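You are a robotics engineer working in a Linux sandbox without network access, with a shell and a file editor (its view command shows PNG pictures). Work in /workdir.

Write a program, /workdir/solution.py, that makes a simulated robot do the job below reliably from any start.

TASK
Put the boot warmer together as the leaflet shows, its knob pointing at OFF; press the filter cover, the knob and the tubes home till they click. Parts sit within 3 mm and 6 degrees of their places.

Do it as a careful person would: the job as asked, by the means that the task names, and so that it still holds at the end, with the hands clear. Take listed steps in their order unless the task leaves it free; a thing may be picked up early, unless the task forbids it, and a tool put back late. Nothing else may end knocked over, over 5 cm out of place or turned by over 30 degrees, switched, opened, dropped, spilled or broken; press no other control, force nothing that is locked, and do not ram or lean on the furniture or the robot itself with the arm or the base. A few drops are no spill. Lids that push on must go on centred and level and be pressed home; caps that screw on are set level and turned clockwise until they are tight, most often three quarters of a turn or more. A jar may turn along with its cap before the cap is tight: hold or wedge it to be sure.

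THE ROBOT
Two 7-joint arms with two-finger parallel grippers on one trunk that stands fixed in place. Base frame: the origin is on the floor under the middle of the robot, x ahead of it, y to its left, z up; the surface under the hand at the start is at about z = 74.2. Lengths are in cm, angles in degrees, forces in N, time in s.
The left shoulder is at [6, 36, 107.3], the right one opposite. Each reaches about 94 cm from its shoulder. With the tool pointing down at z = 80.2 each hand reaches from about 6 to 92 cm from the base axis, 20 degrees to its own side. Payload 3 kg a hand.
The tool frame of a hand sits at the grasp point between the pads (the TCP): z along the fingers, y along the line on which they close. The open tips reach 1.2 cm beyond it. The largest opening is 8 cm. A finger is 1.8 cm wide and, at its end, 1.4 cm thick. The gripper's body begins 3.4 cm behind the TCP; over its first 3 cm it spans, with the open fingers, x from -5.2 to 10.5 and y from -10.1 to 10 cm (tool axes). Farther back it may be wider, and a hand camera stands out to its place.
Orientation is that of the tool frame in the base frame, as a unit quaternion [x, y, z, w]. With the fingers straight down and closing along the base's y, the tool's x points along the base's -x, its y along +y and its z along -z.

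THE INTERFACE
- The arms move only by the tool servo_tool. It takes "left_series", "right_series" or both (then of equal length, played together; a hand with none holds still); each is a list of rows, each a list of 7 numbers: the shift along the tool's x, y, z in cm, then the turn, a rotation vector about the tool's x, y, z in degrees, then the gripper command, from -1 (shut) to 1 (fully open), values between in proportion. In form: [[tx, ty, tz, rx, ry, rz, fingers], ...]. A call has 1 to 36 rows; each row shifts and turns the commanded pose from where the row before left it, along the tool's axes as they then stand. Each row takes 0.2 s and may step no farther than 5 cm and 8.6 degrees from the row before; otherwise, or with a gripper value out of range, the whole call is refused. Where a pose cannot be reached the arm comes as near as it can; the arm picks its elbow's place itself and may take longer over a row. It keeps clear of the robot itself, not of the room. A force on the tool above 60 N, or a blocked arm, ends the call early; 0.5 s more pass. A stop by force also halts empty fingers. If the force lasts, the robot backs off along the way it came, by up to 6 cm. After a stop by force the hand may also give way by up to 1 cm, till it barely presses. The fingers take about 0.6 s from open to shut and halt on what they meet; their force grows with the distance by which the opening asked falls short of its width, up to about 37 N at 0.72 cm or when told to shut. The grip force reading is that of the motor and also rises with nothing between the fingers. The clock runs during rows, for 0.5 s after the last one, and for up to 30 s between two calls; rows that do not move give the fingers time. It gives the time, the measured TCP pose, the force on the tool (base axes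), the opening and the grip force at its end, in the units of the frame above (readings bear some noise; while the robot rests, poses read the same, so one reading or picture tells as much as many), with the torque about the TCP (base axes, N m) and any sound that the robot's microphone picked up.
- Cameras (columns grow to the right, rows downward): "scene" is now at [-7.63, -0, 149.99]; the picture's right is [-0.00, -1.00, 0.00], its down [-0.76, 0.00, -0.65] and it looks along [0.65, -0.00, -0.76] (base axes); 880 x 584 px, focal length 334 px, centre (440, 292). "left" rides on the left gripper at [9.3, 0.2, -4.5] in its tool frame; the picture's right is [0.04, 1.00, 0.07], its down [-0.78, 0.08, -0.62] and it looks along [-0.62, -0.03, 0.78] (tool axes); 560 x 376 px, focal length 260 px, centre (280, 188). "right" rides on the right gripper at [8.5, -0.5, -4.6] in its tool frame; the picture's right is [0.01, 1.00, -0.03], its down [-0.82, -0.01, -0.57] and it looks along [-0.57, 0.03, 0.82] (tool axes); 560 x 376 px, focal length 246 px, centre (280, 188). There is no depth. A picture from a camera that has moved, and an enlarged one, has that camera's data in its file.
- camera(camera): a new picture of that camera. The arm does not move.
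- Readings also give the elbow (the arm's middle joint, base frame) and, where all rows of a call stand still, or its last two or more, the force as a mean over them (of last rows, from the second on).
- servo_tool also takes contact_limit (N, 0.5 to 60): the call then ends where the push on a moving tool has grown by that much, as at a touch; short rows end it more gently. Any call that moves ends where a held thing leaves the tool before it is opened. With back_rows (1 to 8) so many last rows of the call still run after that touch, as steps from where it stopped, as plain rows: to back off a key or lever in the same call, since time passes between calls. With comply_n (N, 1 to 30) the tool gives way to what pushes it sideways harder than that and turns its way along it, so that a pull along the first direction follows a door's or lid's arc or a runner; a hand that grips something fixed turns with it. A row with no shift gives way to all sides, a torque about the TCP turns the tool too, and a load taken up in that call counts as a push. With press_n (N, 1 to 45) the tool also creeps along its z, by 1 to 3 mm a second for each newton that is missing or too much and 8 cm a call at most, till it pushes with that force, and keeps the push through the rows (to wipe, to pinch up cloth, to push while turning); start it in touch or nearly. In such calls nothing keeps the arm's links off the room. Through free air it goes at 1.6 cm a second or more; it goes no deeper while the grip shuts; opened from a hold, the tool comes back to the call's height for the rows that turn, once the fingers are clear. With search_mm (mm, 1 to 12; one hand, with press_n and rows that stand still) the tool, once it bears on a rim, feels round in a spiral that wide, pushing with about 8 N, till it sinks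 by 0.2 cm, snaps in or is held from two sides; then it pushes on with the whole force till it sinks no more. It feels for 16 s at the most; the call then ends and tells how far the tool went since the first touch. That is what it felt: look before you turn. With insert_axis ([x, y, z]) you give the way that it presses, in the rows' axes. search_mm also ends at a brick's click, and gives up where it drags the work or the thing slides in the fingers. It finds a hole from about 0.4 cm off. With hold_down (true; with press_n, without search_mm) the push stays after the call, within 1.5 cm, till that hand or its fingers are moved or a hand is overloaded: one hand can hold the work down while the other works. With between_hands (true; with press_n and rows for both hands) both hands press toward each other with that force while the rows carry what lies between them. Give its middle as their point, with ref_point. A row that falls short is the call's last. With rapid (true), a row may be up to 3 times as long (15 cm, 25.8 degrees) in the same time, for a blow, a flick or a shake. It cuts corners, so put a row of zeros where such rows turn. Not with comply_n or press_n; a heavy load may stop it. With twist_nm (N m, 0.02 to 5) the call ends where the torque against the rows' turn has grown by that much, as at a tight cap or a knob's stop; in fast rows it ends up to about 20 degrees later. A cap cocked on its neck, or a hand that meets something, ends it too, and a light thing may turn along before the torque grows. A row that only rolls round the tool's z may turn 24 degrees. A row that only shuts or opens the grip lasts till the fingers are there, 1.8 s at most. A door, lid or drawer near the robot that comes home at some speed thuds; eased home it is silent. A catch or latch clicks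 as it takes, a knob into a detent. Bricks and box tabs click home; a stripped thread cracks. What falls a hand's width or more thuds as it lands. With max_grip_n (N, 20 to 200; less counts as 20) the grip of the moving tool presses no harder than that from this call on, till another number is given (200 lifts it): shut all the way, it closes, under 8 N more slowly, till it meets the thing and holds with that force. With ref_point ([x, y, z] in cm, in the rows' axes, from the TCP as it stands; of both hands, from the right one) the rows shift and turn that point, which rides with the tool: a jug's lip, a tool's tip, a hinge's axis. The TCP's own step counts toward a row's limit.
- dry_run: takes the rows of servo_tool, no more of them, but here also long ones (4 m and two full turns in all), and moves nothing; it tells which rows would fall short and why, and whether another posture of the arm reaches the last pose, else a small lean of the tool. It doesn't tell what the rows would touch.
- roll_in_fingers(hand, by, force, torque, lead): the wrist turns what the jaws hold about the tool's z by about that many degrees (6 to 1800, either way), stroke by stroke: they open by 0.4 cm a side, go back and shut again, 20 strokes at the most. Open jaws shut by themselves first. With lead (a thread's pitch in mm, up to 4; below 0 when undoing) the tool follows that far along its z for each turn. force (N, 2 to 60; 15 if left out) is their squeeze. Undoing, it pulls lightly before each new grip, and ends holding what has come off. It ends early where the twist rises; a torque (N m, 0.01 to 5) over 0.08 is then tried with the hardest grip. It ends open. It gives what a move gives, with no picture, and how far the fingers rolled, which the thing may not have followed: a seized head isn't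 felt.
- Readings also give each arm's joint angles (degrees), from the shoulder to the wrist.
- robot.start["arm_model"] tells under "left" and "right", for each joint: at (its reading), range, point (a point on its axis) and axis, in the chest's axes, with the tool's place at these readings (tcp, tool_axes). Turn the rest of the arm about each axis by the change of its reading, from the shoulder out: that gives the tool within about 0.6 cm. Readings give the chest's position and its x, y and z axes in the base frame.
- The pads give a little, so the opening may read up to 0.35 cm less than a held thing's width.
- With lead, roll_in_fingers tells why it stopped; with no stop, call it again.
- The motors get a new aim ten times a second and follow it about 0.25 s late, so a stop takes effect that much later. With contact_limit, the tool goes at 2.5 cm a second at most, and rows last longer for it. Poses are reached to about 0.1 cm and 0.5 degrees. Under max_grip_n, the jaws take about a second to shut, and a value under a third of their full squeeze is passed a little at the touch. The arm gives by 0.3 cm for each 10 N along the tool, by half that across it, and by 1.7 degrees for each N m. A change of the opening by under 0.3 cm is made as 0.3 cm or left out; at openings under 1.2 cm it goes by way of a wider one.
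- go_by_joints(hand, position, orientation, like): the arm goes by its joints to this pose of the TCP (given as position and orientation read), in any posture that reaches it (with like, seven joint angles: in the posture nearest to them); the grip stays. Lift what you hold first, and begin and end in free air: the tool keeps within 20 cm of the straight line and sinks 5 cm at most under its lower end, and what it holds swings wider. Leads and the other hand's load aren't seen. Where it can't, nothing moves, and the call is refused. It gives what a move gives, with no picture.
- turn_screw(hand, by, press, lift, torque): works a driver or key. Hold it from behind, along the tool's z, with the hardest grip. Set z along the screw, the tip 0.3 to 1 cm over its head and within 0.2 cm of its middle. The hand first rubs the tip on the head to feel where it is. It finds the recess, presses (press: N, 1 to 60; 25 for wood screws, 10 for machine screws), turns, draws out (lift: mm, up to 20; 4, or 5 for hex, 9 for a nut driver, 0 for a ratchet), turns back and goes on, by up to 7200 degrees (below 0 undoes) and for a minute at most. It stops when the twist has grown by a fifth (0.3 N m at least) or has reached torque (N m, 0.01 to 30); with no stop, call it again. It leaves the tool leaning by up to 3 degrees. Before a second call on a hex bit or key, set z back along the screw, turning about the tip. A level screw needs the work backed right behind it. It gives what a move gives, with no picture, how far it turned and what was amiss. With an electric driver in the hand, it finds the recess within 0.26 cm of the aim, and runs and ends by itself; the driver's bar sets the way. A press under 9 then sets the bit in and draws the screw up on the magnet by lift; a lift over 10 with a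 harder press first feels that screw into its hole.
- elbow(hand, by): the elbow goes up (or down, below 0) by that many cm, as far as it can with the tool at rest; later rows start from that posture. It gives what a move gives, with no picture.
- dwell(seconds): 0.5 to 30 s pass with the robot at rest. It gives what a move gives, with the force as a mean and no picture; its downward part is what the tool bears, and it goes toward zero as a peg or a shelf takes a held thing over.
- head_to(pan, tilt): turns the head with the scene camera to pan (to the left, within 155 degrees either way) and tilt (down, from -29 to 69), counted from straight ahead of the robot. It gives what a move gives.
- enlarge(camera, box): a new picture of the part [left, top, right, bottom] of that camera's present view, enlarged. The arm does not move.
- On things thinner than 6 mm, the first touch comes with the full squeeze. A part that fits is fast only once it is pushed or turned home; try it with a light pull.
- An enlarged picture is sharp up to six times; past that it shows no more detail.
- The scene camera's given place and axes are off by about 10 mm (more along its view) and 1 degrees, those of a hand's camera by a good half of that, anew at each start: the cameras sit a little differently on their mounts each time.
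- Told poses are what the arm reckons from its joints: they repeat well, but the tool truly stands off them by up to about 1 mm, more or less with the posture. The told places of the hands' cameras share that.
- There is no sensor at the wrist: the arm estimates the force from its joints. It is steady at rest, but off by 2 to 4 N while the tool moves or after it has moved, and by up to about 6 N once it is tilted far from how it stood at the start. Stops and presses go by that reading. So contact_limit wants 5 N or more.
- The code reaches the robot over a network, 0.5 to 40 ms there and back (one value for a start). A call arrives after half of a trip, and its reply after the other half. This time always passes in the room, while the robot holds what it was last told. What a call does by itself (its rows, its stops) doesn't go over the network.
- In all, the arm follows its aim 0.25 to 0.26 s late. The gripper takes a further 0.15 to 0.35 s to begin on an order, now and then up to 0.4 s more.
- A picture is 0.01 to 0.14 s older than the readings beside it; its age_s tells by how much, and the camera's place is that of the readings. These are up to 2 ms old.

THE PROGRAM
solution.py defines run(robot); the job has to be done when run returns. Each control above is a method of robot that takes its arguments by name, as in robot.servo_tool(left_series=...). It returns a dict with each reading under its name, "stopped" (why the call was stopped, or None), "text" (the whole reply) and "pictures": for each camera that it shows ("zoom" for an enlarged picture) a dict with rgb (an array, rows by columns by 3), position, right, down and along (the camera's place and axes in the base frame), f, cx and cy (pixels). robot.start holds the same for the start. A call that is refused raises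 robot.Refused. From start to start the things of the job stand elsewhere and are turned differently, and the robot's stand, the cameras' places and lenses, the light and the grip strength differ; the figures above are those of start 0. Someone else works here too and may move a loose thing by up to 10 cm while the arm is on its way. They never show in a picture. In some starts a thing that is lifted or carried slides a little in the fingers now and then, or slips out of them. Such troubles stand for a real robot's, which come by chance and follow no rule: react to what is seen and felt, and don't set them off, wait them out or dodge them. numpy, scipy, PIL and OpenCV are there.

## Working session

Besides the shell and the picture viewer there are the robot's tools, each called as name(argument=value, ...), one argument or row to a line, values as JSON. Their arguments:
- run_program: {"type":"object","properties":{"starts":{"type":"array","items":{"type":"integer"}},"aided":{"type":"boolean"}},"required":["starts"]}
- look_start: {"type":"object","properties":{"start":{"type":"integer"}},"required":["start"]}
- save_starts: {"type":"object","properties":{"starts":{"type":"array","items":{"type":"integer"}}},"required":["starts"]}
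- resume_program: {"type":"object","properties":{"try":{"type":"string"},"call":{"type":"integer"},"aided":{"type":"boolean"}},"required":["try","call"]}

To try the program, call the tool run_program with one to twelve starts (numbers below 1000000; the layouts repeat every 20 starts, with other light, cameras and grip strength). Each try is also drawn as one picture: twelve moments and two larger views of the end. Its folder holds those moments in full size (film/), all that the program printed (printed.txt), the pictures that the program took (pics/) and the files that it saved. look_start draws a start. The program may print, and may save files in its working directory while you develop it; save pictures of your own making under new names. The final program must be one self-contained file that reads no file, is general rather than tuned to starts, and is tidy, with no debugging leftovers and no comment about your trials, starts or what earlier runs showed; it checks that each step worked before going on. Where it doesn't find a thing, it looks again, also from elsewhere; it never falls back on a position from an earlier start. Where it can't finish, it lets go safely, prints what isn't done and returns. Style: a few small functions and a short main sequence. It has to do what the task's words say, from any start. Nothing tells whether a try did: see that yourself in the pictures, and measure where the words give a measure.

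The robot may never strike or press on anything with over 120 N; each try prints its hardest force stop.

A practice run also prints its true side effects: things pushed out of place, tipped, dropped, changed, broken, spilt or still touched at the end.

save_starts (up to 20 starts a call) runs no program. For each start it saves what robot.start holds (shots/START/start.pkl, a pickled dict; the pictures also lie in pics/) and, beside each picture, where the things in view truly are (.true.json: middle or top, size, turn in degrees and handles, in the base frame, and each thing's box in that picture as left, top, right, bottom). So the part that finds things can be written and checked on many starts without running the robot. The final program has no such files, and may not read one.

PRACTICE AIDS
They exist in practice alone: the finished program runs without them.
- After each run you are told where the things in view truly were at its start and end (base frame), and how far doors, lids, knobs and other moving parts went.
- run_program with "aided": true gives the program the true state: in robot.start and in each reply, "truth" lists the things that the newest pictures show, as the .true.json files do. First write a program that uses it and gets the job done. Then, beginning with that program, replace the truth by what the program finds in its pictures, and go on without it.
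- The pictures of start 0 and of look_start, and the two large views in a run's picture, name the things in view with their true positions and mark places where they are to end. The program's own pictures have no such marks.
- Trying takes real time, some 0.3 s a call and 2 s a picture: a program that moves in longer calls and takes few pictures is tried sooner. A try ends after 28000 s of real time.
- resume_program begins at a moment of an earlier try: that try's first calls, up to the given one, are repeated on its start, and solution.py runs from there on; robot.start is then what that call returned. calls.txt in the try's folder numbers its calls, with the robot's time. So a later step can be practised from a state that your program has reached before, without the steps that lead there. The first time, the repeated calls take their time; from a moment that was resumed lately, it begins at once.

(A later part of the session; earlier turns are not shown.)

View /workdir/runs/054_start222/film.png

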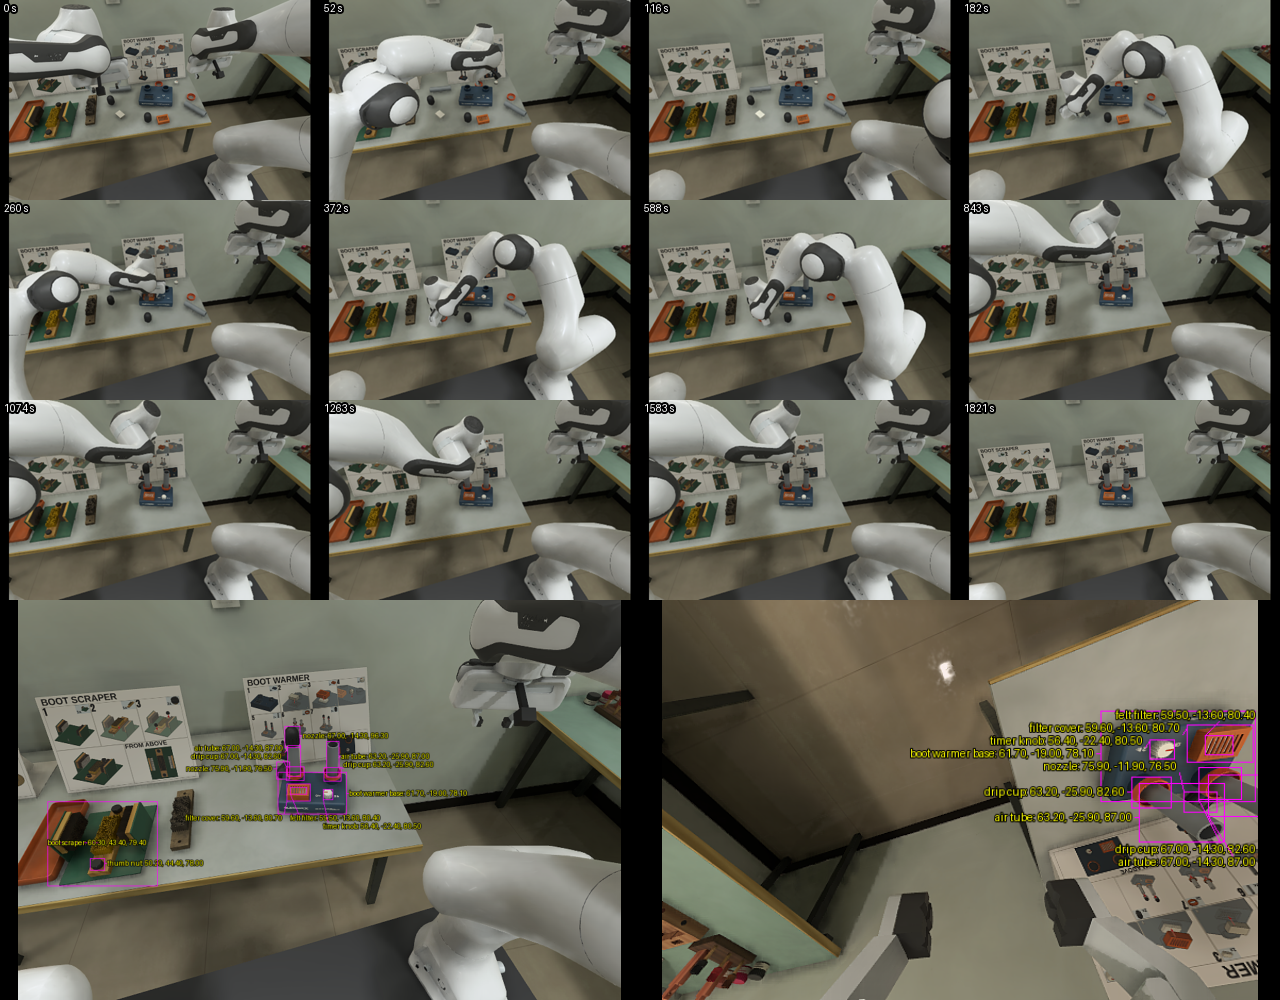

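View /workdir/runs/054_start229/film.png

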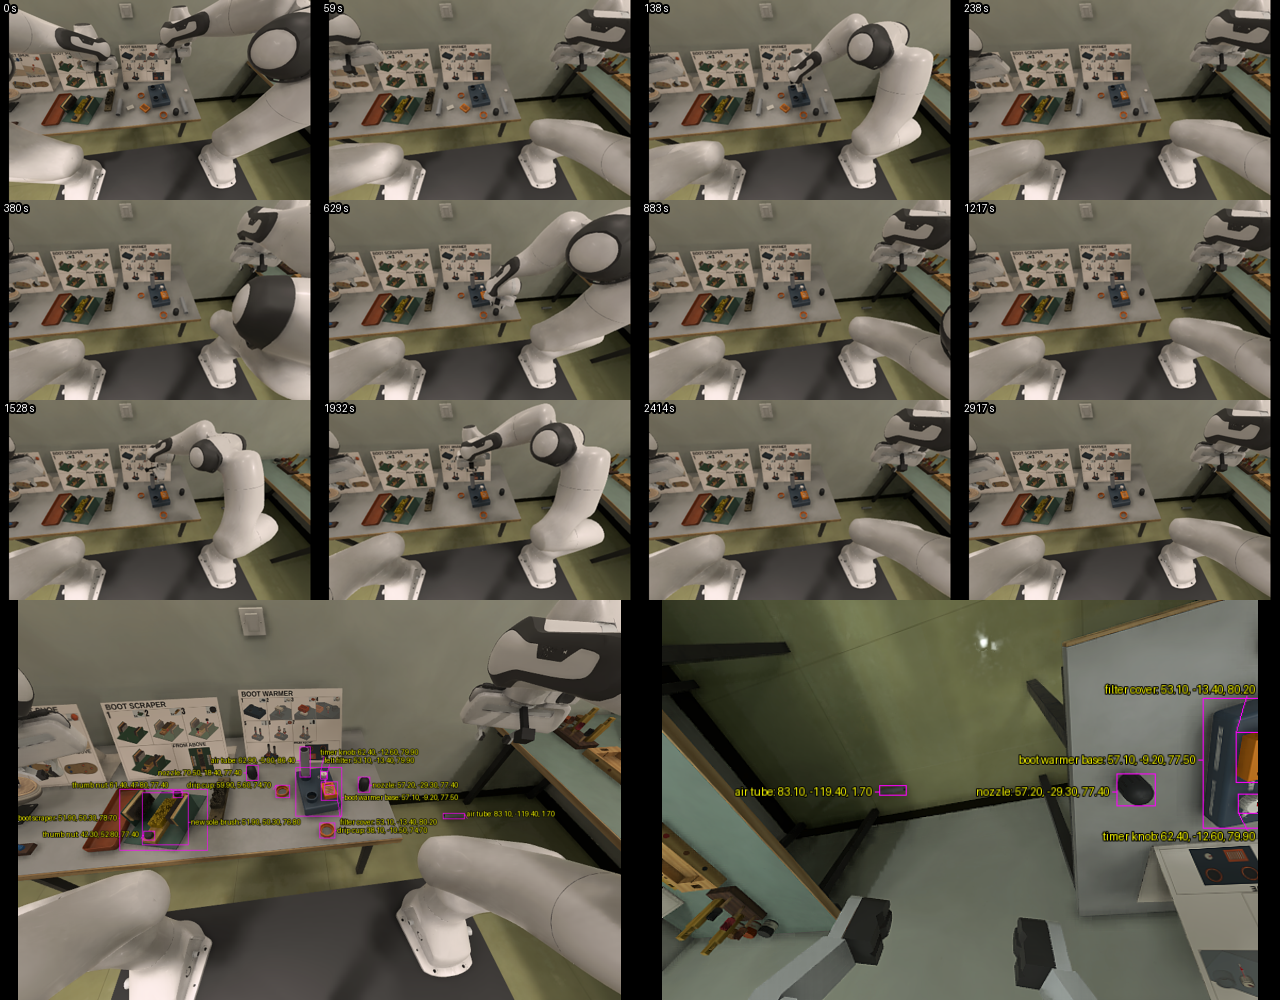

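```bash
cd /workdir && ls src && sed -n 420,1000p solution.py
```

```text
a_geom.py
b_shapes.py
c_kit.py
d_view.py
e_find.py
f_kin.py
g_robot.py
h_bench.py
i_plan.py
j_survey.py
k_act.py
l_way.py
m_main.py


def improved(x, model, matches, spread, tolerance):
    """The model's parameters after one robust step toward these matches."""
    def misses(x):
        return np.concatenate([np.sum((view.project(apply(pose, points)) - found) * normals, axis=1)
                               for (_, pose, view), (points, found, normals, _) in zip(model(x), matches)])

    free = np.flatnonzero(spread)
    changes, trust, miss = np.diag(spread)[free], np.concatenate([match[3] for match in matches]), misses(x)
    slopes = np.stack([(misses(x + 1e-3 * change) - miss) / 1e-3 for change in changes], 1)
    step = np.zeros(len(free))
    for _ in range(5):
        weights = trust / (tolerance ** 2 + (miss + slopes @ step) ** 2)
        step = -np.linalg.solve(slopes.T * weights @ slopes + np.eye(len(free)),
                                slopes.T @ (weights * miss) + x[free] / np.take(spread, free))
    return x + step @ changes


def fit_edges(model, spread, reaches):
    """The parameters, expected within `spread` of zero, for which the (shape, pose, view) triples
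    that model(parameters) lists lie best on the pictures' edges."""
    x = np.zeros(len(spread))
    for reach in reaches:
        x = improved(x, model, [match_edges(*triple, reach) for triple in model(x)], spread, 0.3 * reach)
    return x


# ---------------------------------------------------------------- finding things

# How far a fit may stray from its start: along x, y and z, and about them.
ON_TABLE, ADRIFT = (1, 1, 0, 0, 0, 10), (1, 1, 1, 3, 3, 5)
LEANING, FROM_AFAR, BY_POSTURE = (1, 1, 1, 12, 12, 12), (0, 1, 1, 3, 3, 5), (0.03, 0.03, 0.03, 0.05, 0.05, 0.05)
SURE, LIKELY = 0.5, 0.35
ENOUGH = {"felt": 0.6, "cover": 0.6, "knob": 0.62, "tube": 0.5, "cup": 0.7, "nozzle": 0.65}


def square(centre, radius, step):
    """A level grid of points about the centre."""
    count = max(1, round(2 * radius / step))
    line = (np.arange(count) - (count - 1) / 2) * step
    return centre + np.stack(np.meshgrid(line, line, 0, indexing="ij"), -1).reshape(-1, 3)


def refined(kind, pose, view, spread=ON_TABLE, reaches=(0.7, 0.5, 0.3, 0.2, 0.1)):
    """The pose near this one in which the part's edges lie best on the picture's."""
    return nudged(pose, fit_edges(lambda x: [(kind, nudged(pose, x), view)], spread, reaches))


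def aimed(knob, pose, view):
    """The knob's pose turned so that its pointer lies on the red mark, and whether such a mark is in full view."""
    angles = np.radians(np.arange(0, 360, 2))
    rays = -np.c_[np.cos(angles), np.sin(angles), 0 * angles][:, None] * np.linspace(0.4, 1, 6)[:, None]
    rays = apply(pose, rays * knob.scale + knob.middle)
    red = view.sample(view.project(rays), view.warmth).mean(axis=1)
    red -= np.median(red)
    mark = np.maximum(red - red.max() / 2, 0)
    marked = red.max() > 0.08 and view.shows(rays[mark > 0]).mean() > 0.9
    return pose @ turn(z=np.angle(mark @ np.exp(1j * angles), deg=True)), marked


def share_shown(kind, pose, view):
    return view.shows(apply(pose, kind.inner_points)).mean()


def edge_support(shape, pose, view):
    """From 0 to 1: how much of the shape's visible edges the picture bears out."""
    points, normals, lengths = visible_edges(shape, pose, view)
    if len(points) < 8:
        return 0.0
    pixels = view.project(apply(pose, points))
    slack = max(0.7, 0.05 * view.focal / view.depth(place_of(pose)))
    met = view.sample(pixels[:, None] + np.linspace(-slack, slack, 5)[:, None] * normals[:, None], view.crisp)
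    return np.average(np.einsum("nkd,nd->nk", met, doubled(normals)).max(axis=1).clip(0), weights=lengths)


def support(kind, pose, view):
    """From 0 to 1: how well edges and colours bear out that the part is there, as far as the view shows it."""
    inner = apply(pose, kind.inner_points)
    inner = inner[view.shows(inner)]
    if len(inner) < 5:
        return 0.0
    colour = view.sample(view.project(inner), view.coloured(*COLOURS[kind.name])).mean()
    return edge_support(kind, pose, view) * np.interp(colour, (0.6, 0.95) if kind.name == "felt" else (0, 0.7), (0, 1))


def share_bluer(kind, pose, view):
    """The share of the part's edges along which it is bluer than what shows beside it."""
    points, normals, lengths = visible_edges(kind, pose, view)
    pixels, gap = view.project(apply(pose, points)), 0.6 * normals * view.focal / view.depth(place_of(pose))
    own = np.median(view.sample(view.project(apply(pose, kind.inner_points)), view.warmth))
    beside = np.maximum(view.sample(pixels + gap, view.warmth), view.sample(pixels - gap, view.warmth))
    return lengths @ (beside > own + 0.015) / max(lengths.sum(), 1)


def settled(kind, pose, view, spread=ON_TABLE):
    """The support for the part near this pose, and its refined pose."""
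    pose, marked = refined(kind, pose, view, spread), True
    if kind.name == "knob" and apply(inverse(pose), place_of(view.pose))[2] > 0:
        pose = refined(kind, aimed(kind, pose, view)[0], view, spread, (0.3, 0.2, 0.1))
        pose, marked = aimed(kind, pose, view)
    return support(kind, pose, view) * (1 if marked else 0.5), pose


def askew(kind, pose, view):
    """The same for a part that leans on something, whichever way."""
    starts = [nudged(pose, np.r_[0, 0, 0, apply(turn(z=yaw_of(pose) + bearing), [tilt, 0, 0])])
              for bearing in range(0, 360, 45) for tilt in (20, 40)]
    return best_of(settled(kind, followed([Thing(kind, start)], view, 1.5) @ start, view, LEANING) for start in starts)


def guesses(kind, rests, view, centre, radius, bodies=(), step=0.45):
    """Rough scores and poses of the part within a level square about the centre, outside these bodies."""
    depth = norm(centre - place_of(view.pose))
    grain = view.grain(max(1.2, 0.38 * step * view.focal / depth))
    colour = view.coloured(*COLOURS[kind.name]) * view.open
    width = int(kind.size[1] * 1.4 * view.focal / depth) + 1
    promise = np.minimum(cv2.blur(colour, (width, width)) / 0.12, cv2.blur(norm(grain), (width, width)) / 0.06)
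    tile = 2 * radius / np.ceil(2 * radius / (0.22 * depth))
    for middle, (rest, period) in itertools.product(square(centre, radius, tile), rests):
        offsets = square(np.zeros(3), tile / 2, step)
        spots = place_of(kind.resting(rest, middle)) + offsets
        promising = (view.sample(view.project(spots), promise) > 1) & view.shows(spots)
        offsets = offsets[promising & (least_gaps(bodies, spots) > 0.5)]
        for yaw in np.arange(0, max(period, 1), 200 * step / kind.size.max()) if len(offsets) else []:
            pose = kind.resting(turn(z=yaw) @ rest, middle)
            score = shifted_scores(kind, pose, offsets, view, grain, colour)
            for best in np.argsort(-score)[:12]:
                yield score[best], shift(*offsets[best]) @ pose


def shifted_scores(kind, pose, offsets, view, grain, colour):
    points, runs = kind.outline(apply(inverse(pose), place_of(view.pose)))
    along = view.project(apply(pose, points + runs / 2)) - view.project(apply(pose, points - runs / 2))
    lengths = np.cumsum(norm(along))
    chosen = np.searchsorted(lengths, np.linspace(0, lengths[-1], 56, endpoint=False))
    met = view.sample(view.project(apply(pose, points[chosen]) + offsets[:, None]), grain)
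    inner = view.sample(view.project(apply(pose, kind.inner_points[:12]) + offsets[:, None]), colour)
    return -np.einsum("nkd,kd->n", met, doubled(unit(along[chosen]))) / 56 * np.minimum(inner.mean(axis=1) / 0.7, 1)


def likeliest(kind, scored_poses, count):
    """The best poses, leaving out those that only repeat a better one."""
    chosen = []
    for _, pose in sorted(scored_poses, key=lambda guess: -guess[0]):
        if all(distance(pose, other) > kind.size[1] / 2 or pose[2, :3] @ other[2, :3] < 0.9 for other in chosen):
            chosen.append(pose)
            if len(chosen) == count:
                break
    return chosen


def best_of(scored):
    return max(scored, key=lambda entry: entry[0], default=(0, None))


def find_base(view, centre, radius, scales):
    """The support, pose and scale of the base about this point of the table."""
    found = [(0, None, None)]
    for kind in (Kind("base", scale) for scale in scales):
        for pose in likeliest(kind, guesses(kind, RESTS["base"], view, centre, radius, step=0.9), 1):
            for start in (pose, pose @ turn(z=180)):
                x = fit_edges(lambda x: [(kind, sized(nudged(start, x), 1 + x[6]), view)],
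                              (*ON_TABLE, np.std(scales)), (1.2, 0.8, 0.5, 0.3, 0.2))
                found.append((support(kind, sized(nudged(start, x), 1 + x[6]), view), nudged(start, x),
                              kind.scale * (1 + x[6])))
    return best_of(found)


def followed(things, view, radius, yaws=(0,)):
    """The level motion, within this radius and by one of these yaws, after which the things lie best on the view."""
    offsets, pivot = square(np.zeros(3), radius, 0.3), shift(*place_of(things[0].pose))
    grain = view.grain(max(1.2, 0.2 * view.focal / view.depth(place_of(pivot))))
    colours = {thing.kind: view.coloured(*COLOURS[thing.kind.name]) for thing in things}
    found = []
    for motion in (pivot @ turn(z=yaw) @ inverse(pivot) for yaw in yaws):
        scores = sum(shifted_scores(thing.kind, motion @ thing.pose, offsets, view, grain, colours[thing.kind])
                     * thing.kind.size.max() for thing in things)
        found.append((scores.max(), shift(*offsets[scores.argmax()]) @ motion))
    return best_of(found)[1]


def calibration(base, pose, views, middle_height=None):
    """From (camera, view) pairs that show the base: the least support, its pose and scale, the cameras' corrections.
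    Each view may be off a little on its own, as an arm errs differently in each posture."""
    cameras = sorted({camera for camera, _ in views})

    def corrections(x):
        return dict(zip([*cameras, *range(len(views))], (shift(*c[:3]) @ turn(*c[3:]) for c in x[7:].reshape(-1, 6))))

    def model(x):
        there, fixes = sized(nudged(pose, x), 1 + x[6]), corrections(x)
        return [(base, there, view.at(view.pose @ fixes[camera] @ fixes[k])) for k, (camera, view) in enumerate(views)]

    spread = np.r_[2, 2, 1 if middle_height is None else 0, 0, 0, 3, 0.03,
                   np.repeat([1.0 if camera == "scene" else 0.6 for camera in cameras], 6), BY_POSTURE * len(views)]
    x = np.zeros(len(spread))
    x[2] = 0 if middle_height is None else middle_height - pose[2, 3]
    for radius in (6, 2, 0.5):
        roughly = [(followed([Thing(base, there)], view, radius) @ there, view) for _, there, view in model(x)]
        matches = [match_edges(base, refined(base, there, view, ADRIFT), view, 0.1) for there, view in roughly]
        for tolerance in (1, 0.3, 0.1):
            x = improved(x, model, matches, spread, tolerance)
    return min(support(*triple) for triple in model(x)), nudged(pose, x), base.scale * (1 + x[6]), corrections(x)


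def foot_line(view, beyond):
    """The ends of the nearest long edge of paper that runs across the table beyond this point, or None."""
    across, ahead = np.meshgrid(np.arange(-60, 90.0), np.arange(7, 55, 0.2))
    paper = cv2.dilate(view.coloured((-0.2, 1.5), (-0.2, 0.3)), np.ones((12, 1)), anchor=(0, 11))
    edges = view.crisp * np.roll(paper, 4, axis=0)[..., None]
    found = []
    for yaw in np.arange(-20, 20, 0.5):
        points = apply(shift(*beyond) @ turn(z=yaw), np.dstack([ahead, across, 0 * ahead]))
        pixels = view.project(points)
        met = -np.sum(view.sample(pixels, edges) * doubled(unit(pixels[:, 1:2] - pixels[:, :1])), axis=2)
        total = np.cumsum(np.where(view.shows(points), np.maximum(met, 0) - 0.5, 0.001), axis=1)
        gain = total - np.minimum.accumulate(total, axis=1)
        for row in np.flatnonzero(gain.max(axis=1) > 9):
            last = gain[row].argmax()
            ends = points[row, [total[row, :last].argmin(), last]]
            found.append((gain[row, last] - ends[:, 0].mean(), ends))
    return best_of(found)[1]


def clutter_discs(view, centre):
    """Middles and radii of discs that cover the rough things on the table about the centre."""
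    count, step = 220, 0.5
    points = square(centre, count * step / 2, step).reshape(count, count, 3)
    pixels = view.project(points)
    energy = blurred(edge_energy(view.colours), 1.5)
    roughness = cv2.medianBlur((4 * np.sqrt(np.abs(energy[..., 2] - norm(energy[..., :2])))).astype(np.uint8), 15)
    rough = np.float32(roughness > 2.5 * np.median(roughness) + 2)
    foreign = view.shows(points) & (view.sample(pixels, view.coloured((-0.3, 0.6), (-0.2, 0.2))) < 0.5)
    radii = cv2.distanceTransform(cv2.medianBlur(foreign.astype(np.uint8), 5), cv2.DIST_L2, 5) * step
    radii = np.minimum(radii, 9) * view.sample(pixels, rough).round()
    while radii.max() > 1.8:
        middle, radius = points.reshape(-1, 3)[radii.argmax()], radii.max()
        radii[norm(points - middle) < 0.8 * radius] = 0
        yield middle, radius


# ---------------------------------------------------------------- arm model

class Kinematics:
    """Forward and inverse kinematics of one arm, for many postures at once."""

    def __init__(self, model, chest):
        self.zero = np.array(model["at"])
        self.low, self.high = np.transpose(model["range"]) + [[8, 8, 8, 27, 8, 8, 10], [-8, -8, -8, -8, -8, -8, -10]]
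        self.points = apply(chest, model["point"])
        self.axes = unit(np.array(model["axis"])) @ chest[:3, :3].T
        self.tool = shift(*model["tcp"])
        self.tool[:3, :3] = Rotation.from_matrix(np.transpose(model["tool_axes"])).as_matrix()
        self.tool = chest @ self.tool
        self.shoulder = self.points[0]

    def forward(self, joints):
        """The tool's pose, and a point on each joint's axis and its direction."""
        angles = np.radians(joints - self.zero)[..., None, None]
        link = np.broadcast_to(np.eye(4), joints.shape[:-1] + (4, 4))
        points, axes = [], []
        for k, (point, axis) in enumerate(zip(self.points, self.axes)):
            points.append(link[..., :3, :3] @ point + link[..., :3, 3])
            axes.append(link[..., :3, :3] @ axis)
            twist = np.zeros((4, 4))
            twist[:3, :3], twist[:3, 3] = np.cross(np.eye(3), axis), np.cross(point, axis)
            angle = angles[..., k, :, :]
            link = link @ (np.eye(4) + np.sin(angle) * twist + (1 - np.cos(angle)) * (twist @ twist))
        return link @ self.tool, np.stack(points, -2), np.stack(axes, -2)

    def bearing(self, points):
        offset = points - self.shoulder
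        return np.degrees(np.arctan2(offset[..., 1], offset[..., 0]))

    def strain(self, joints):
        """A cost that grows as joints near the ends of their ranges."""
        return 3 * np.sum(((2 * joints - self.low - self.high) / (self.high - self.low)) ** 6, axis=-1)

    def solve(self, goals, near=None):
        """Joint angles for these tool poses, elbow up or near the given ones, and which of them reach."""
        goals = np.array(goals)
        joints = np.zeros((len(goals), 7)) + ([0, 15, 0, 100, 0, 65, 0] if near is None else near)
        if near is None:
            joints[:, 0] = self.bearing(goals[:, :3, 3]) * self.axes[0, 2]
        middle = (self.low[6] + self.high[6]) / 2
        freedom = np.array([0.5, 1, 0.3, 1, 1, 1, 2])
        for round_ in range(28):
            tool, points, axes = self.forward(joints)
            twist = Rotation.from_matrix(goals[:, :3, :3] @ tool[:, :3, :3].transpose(0, 2, 1)).as_rotvec()
            error = np.c_[(goals - tool)[:, :3, 3] / 30, twist]
            if norm(error).max() < 2e-4:
                break
            slopes = np.dstack([np.cross(axes, tool[:, None, :3, 3] - points) / 30, axes]) * freedom[:, None]
            effort = np.linalg.solve(slopes.transpose(0, 2, 1) @ slopes + 2e-3 * np.eye(6), error[..., None])
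            step = np.degrees(slopes @ effort)[..., 0]
            joints += freedom * step / np.maximum(np.abs(step).max(axis=1, keepdims=True) / 20, 1)
            if near is None and round_ < 12:
                joints[:, 6] = middle + wrap(joints[:, 6] - middle)
                joints[:, :6] = np.clip(joints, self.low, self.high)[:, :6]
            else:
                joints = np.clip(joints, self.low, self.high)
        return joints, norm(error) < 3e-3


OPEN, NARROW, SLACK, RELEASE = 8.0, 1.3, 1.6, 0.7


def hand_bodies(opening):
    """The corners, in the tool's frame, of the two fingers and of the palm."""
    finger = [(x, opening / 2 + y, z) for x in (-1.05, 1.05) for y, z in ((0, 1.2), (1.5, 1.2), (0, -3.5), (3.6, -3.5))]
    return np.array([finger, np.multiply(finger, (1, -1, 1)), list(itertools.product((-5, 2), (-10, 10), (-3.3, -4)))])


def hand_spheres(opening):
    """Rows of x, y, z and radius in the tool's frame: spheres that cover the hand, with some room to spare."""
    finger = [(0.45, 0.95, 0.75, 0.45), (-0.45, 0.95, 0.75, 0.45), (0, 1.1, -0.6, 1.0), (0, 1.6, -2.2, 1.2)]
    return np.array([*[(x, side * (opening / 2 + y), z, radius) for x, y, z, radius in finger for side in (-1, 1)],
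                     *itertools.product((-1.1, 1.1), np.linspace(-9.3, 9.3, 12), [-4.4], [1.3]),
                     *itertools.product([0], np.linspace(-7.7, 7.7, 7), [-7.9], [3.3]),
                     *itertools.product([-4.2], (-2, 0, 2), (-5.4, -7.3), [1.5]),
                     (9, 0, -6.2, 2.5), (6.5, 0, -7.7, 1.9), (4, 0, -9, 1.9), (0, -6.3, -13, 3.3), (0, 6.3, -13, 3.3),
                     *itertools.product([0], [0], (-12.5, -15.5, -18.5, -22), [5.1])])


def arm_spheres(kinematics, joints, on_tool):
    """The middles, for each posture, and the radii of spheres that cover the forearm and what rides on the tool."""
    tool, points, axes = kinematics.forward(joints)
    elbow, wrist, inward = points[:, 3], points[:, 5], axes[:, 5] * -np.sign(kinematics.shoulder[1])
    forearm = [wrist, wrist + 8 * inward, *[wrist + share * (elbow - wrist) for share in (0.2, 0.4, 0.6)]]
    carried = on_tool[:, :3] @ tool[:, :3, :3].transpose(0, 2, 1) + tool[:, None, :3, 3]
    return np.hstack([carried, np.stack(forearm, 1)]), np.r_[on_tool[:, 3], 6.5, 6.5, 8, 8, 8]


# ---------------------------------------------------------------- the robot

class Trouble(Exception):
    """A step did not work; looking again and trying anew may help."""


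def attempt(step, *arguments, **options):
    """Do a step; tell whether it went through, and print why if it did not."""
    try:
        step(*arguments, **options)
    except Trouble as trouble:
        print(f"Setback: {trouble}.")
        return False
    return True


class Link:
    """The connection to the robot, with its latest readings and a count of the clicks heard."""

    def __init__(self, robot):
        self.robot, self.readings, self.clicks = robot, dict(robot.start), 0

    def call(self, control, **arguments):
        try:
            reply = getattr(self.robot, control)(**arguments)
        except self.robot.Refused as why:
            raise Trouble(f"{control} was refused: {why}") from why
        self.readings.update(reply)
        self.clicks += bool(re.search("heard:.*(snap|click)", reply["text"]))
        return reply


class Camera:
    """The scene camera, or the one that rides on an arm."""

    def __init__(self, link, name, arm=None):
        self.link, self.name, self.arm = link, name, arm
        self.whole = View(link.call("camera", camera=name)["pictures"][name])
        self.mount = inverse(self.carrier()) @ self.whole.pose
        self.correction, self.table_tone = np.eye(4), 0

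    def carrier(self):
        return self.arm.pose if self.arm else np.eye(4)

    def picture(self, points):
        """A picture, enlarged as far as these points stay in it."""
        size = self.whole.size
        pixels = np.clip(self.whole.at(self.carrier() @ self.mount @ self.correction).project(points), 0, size)
        half = size * max(np.max(np.ptp(pixels, axis=0) / size), 1 / 6) / 2
        middle = np.clip((pixels.min(axis=0) + pixels.max(axis=0)) / 2, half, size - half)
        box = [int(round(value)) for value in np.r_[middle - half, middle + half]]
        return self.link.call("enlarge", camera=self.name, box=box)["pictures"]["zoom"]

    def look(self, points):
        view = View(self.picture(points), self.correction, self.table_tone)
        return view.past(apply(self.arm.pose, hand_bodies(self.arm.width))) if self.arm else view


class Arm:
    """One arm with its gripper and camera. `load` is the part that it holds, `hold` its pose in the tool's frame."""

    def __init__(self, link, hand):
        self.link, self.hand = link, hand
        chest = shift(*link.readings["chest position"])
        chest[:3, :3] = np.transpose(link.readings["chest axes"])
        self.kinematics = Kinematics(link.readings["arm_model"][hand], chest)
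        side = np.sign(self.kinematics.shoulder[1])
        self.parking = shift(*self.kinematics.shoulder + [30, 16 * side, 7]) @ pointing_down(20 * side)
        self.opening, self.load, self.hold = OPEN, None, None
        self.camera = Camera(link, hand, self)

    @property
    def pose(self):
        pose = shift(*self.link.readings[f"{self.hand}_position"])
        pose[:3, :3] = Rotation.from_quat(self.link.readings[f"{self.hand}_orientation"]).as_matrix()
        return pose

    @property
    def joints(self):
        return np.array(self.link.readings[f"{self.hand}_joint angles"])

    @property
    def width(self):
        return self.link.readings[f"{self.hand}_grip_width"]

    @property
    def force(self):
        return norm(self.link.readings[f"{self.hand}_ft_force"])

    def servo(self, steps, **options):
        """Play these rows with the present opening; tell why they were stopped, if they were."""
        rows = [[*map(float, step), 2 * float(self.opening) / OPEN - 1] for step in steps]
        for first in range(0, len(rows), 36):
            series = {f"{self.hand}_series": rows[first:first + 36]}
            stopped = self.link.call("servo_tool", **series, **options)["stopped"]
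            if self.load and ("left the tool" in (stopped or "") or self.width < 1):
                part, self.load = self.load, None
                self.grip(self.opening, rows=8)
                self.load = part if self.width > self.opening + 1 else None
                raise Trouble(f"the {part.kind.name} slipped")
            if stopped:
                return stopped
        return None

    def follow(self, poses, step=3.5, **options):
        steps = []
        for start, end in zip([self.pose, *poses], poses):
            twist = turn_between(start, end)
            count = int(max(distance(start, end) / step, norm(twist) / 8)) + 1
            way = (place_of(end) - place_of(start)) / count
            steps += [np.r_[way @ (start @ turn(*twist * k / count))[:3, :3], twist / count] for k in range(count)]
        return self.servo(steps, **options)

    def is_at(self, goal, within):
        return distance(self.pose, goal) < within and norm(turn_between(self.pose, goal)) < 6 * within

    def move(self, goal):
        """Go straight to the goal, and put right what is left of the way unless something holds the hand back."""
        for _ in range(3):
            if self.is_at(goal, 0.25) or self.follow([goal], step=1.5) or self.force > 12:
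                break
        if not self.is_at(goal, 0.4):
            raise Trouble(f"the {self.hand} arm did not get to its goal")

    def feel(self, goal, step=0.3, force=6):
        """Go slowly toward the goal; tell whether a touch ended the move."""
        return bool(self.follow([goal], step, contact_limit=force))

    def press(self, force, **options):
        """Push straight down."""
        self.servo(np.zeros((12, 6)), press_n=force, insert_axis=(-self.pose[2, :3]).tolist(), **options)

    def grip(self, opening, rows=2, **options):
        self.opening = min(opening, OPEN)
        self.servo(np.zeros((rows, 6)), **options)

    def let_go(self):
        self.load = None
        self.grip(self.width + RELEASE)

    def go_by_joints(self, joints):
        goal = self.kinematics.forward(joints)[0]
        self.link.call("go_by_joints", hand=self.hand, position=place_of(goal).tolist(), like=joints.tolist(),
                       orientation=Rotation.from_matrix(goal[:3, :3]).as_quat().tolist())


# ---------------------------------------------------------------- what stands on the table

class Body(namedtuple("Body", "pose half round")):
    """A box or an upright cylinder to keep clear of."""

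    def gaps(self, points):
        local = np.abs((points - place_of(self.pose)) @ self.pose[:3, :3])
        if self.round:
            local[..., 0], local[..., 1] = np.hypot(local[..., 0], local[..., 1]), -np.inf
        return norm(np.maximum(local - self.half, 0)) + np.minimum((local - self.half).max(axis=-1), 0)

    def grown(self, margin):
        return self._replace(half=self.half + margin)

    @property
    def corners(self):
        return apply(self.pose, list(itertools.product(*[(-half, half) for half in self.half])))


class Thing:
    """The base or a part. A fitted part has a seat; a loose one is stale if it has to be looked for anew."""

    def __init__(self, kind, pose, seat=None):
        self.kind, self.pose, self.seat = kind, pose, seat
        self.stale, self.clicked, self.presses, self.checked = False, False, 0, False

    @property
    def upright(self):
        return abs(self.pose[2, 2]) > 0.7

    @property
    def overturned(self):
        """Whether it is a flat part with a top, and lies on its side or its head."""
        return self.kind.flat and self.kind.name != "felt" and tilt_of(self.pose) > 45

    @property
    def buckles(self):
        """Whether it would buckle in a firm grip from above."""
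        return self.kind.name == "felt" and self.upright

    @property
    def face_up(self):
        return self.pose @ turn(x=180 * (self.pose[2, 2] < 0))

    @property
    def body(self):
        return Body(self.pose, self.kind.size / 2, self.kind.round)

    @property
    def corners(self):
        return apply(self.pose, self.kind.corners)

    @property
    def foot(self):
        return np.r_[place_of(self.pose)[:2], self.corners[:, 2].min()]


class Bench:
    """The robot's arms and cameras, and all that is known of the table."""

    def __init__(self, robot):
        self.link = Link(robot)
        self.arms = [Arm(self.link, hand) for hand in HANDS]
        self.scene = Camera(self.link, "scene")
        self.kinds, self.base, self.parts = {}, None, []
        self.leaflets, self.clutter, self.layout, self.footing = [], [], None, None
        self.refuted, self.doubts, self.setbacks = [], [], 0

    def set_base(self, pose, scale):
        self.kinds = {name: Kind(name, scale) for name in SOLIDS}
        self.base, self.parts = Thing(self.kinds["base"], pose), []

    def base_motion(self, view, rough=np.eye(4), spread=ON_TABLE):
        """The support for the base in this view, and the motion that it has made, which is about the rough one."""
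        view = view.past(apply(rough, part.corners) for part in self.fitted)
        score, pose = settled(self.base.kind, rough @ self.base.pose, view, spread)
        return score, pose @ inverse(self.base.pose)

    def move_base(self, motion):
        for thing in [self.base] + self.fitted:
            thing.pose = motion @ thing.pose

    def on_base(self, spot, height):
        return self.base.pose @ shift(*np.r_[spot, height] * self.base.kind.scale - self.base.kind.middle)

    def seat_pose(self, seat):
        return self.on_base(seat.spot, seat.floor) @ shift(*self.kinds[seat.name].middle)

    def slide(self, seat):
        """How far above its seat a part is let go: pinched felt would buckle on the frame; a tube stops the palm."""
        depth = (seat.rim - seat.floor) * self.base.kind.scale
        return depth - {"felt": -0.5, "cup": 4.4}.get(seat.name, depth)

    def depth(self, seat):
        """How far below the seat's rim the hand takes the part."""
        return (seat.rim - seat.floor) * self.base.kind.scale - self.slide(seat)

    def carrier(self, seat):
        """The fitted tube or the base on which the seat is."""
        tubes = (part for part in self.fitted if part.seat[:2] == ("tube", seat.spot) and part.seat != seat)
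        return next(tubes, self.base)
```

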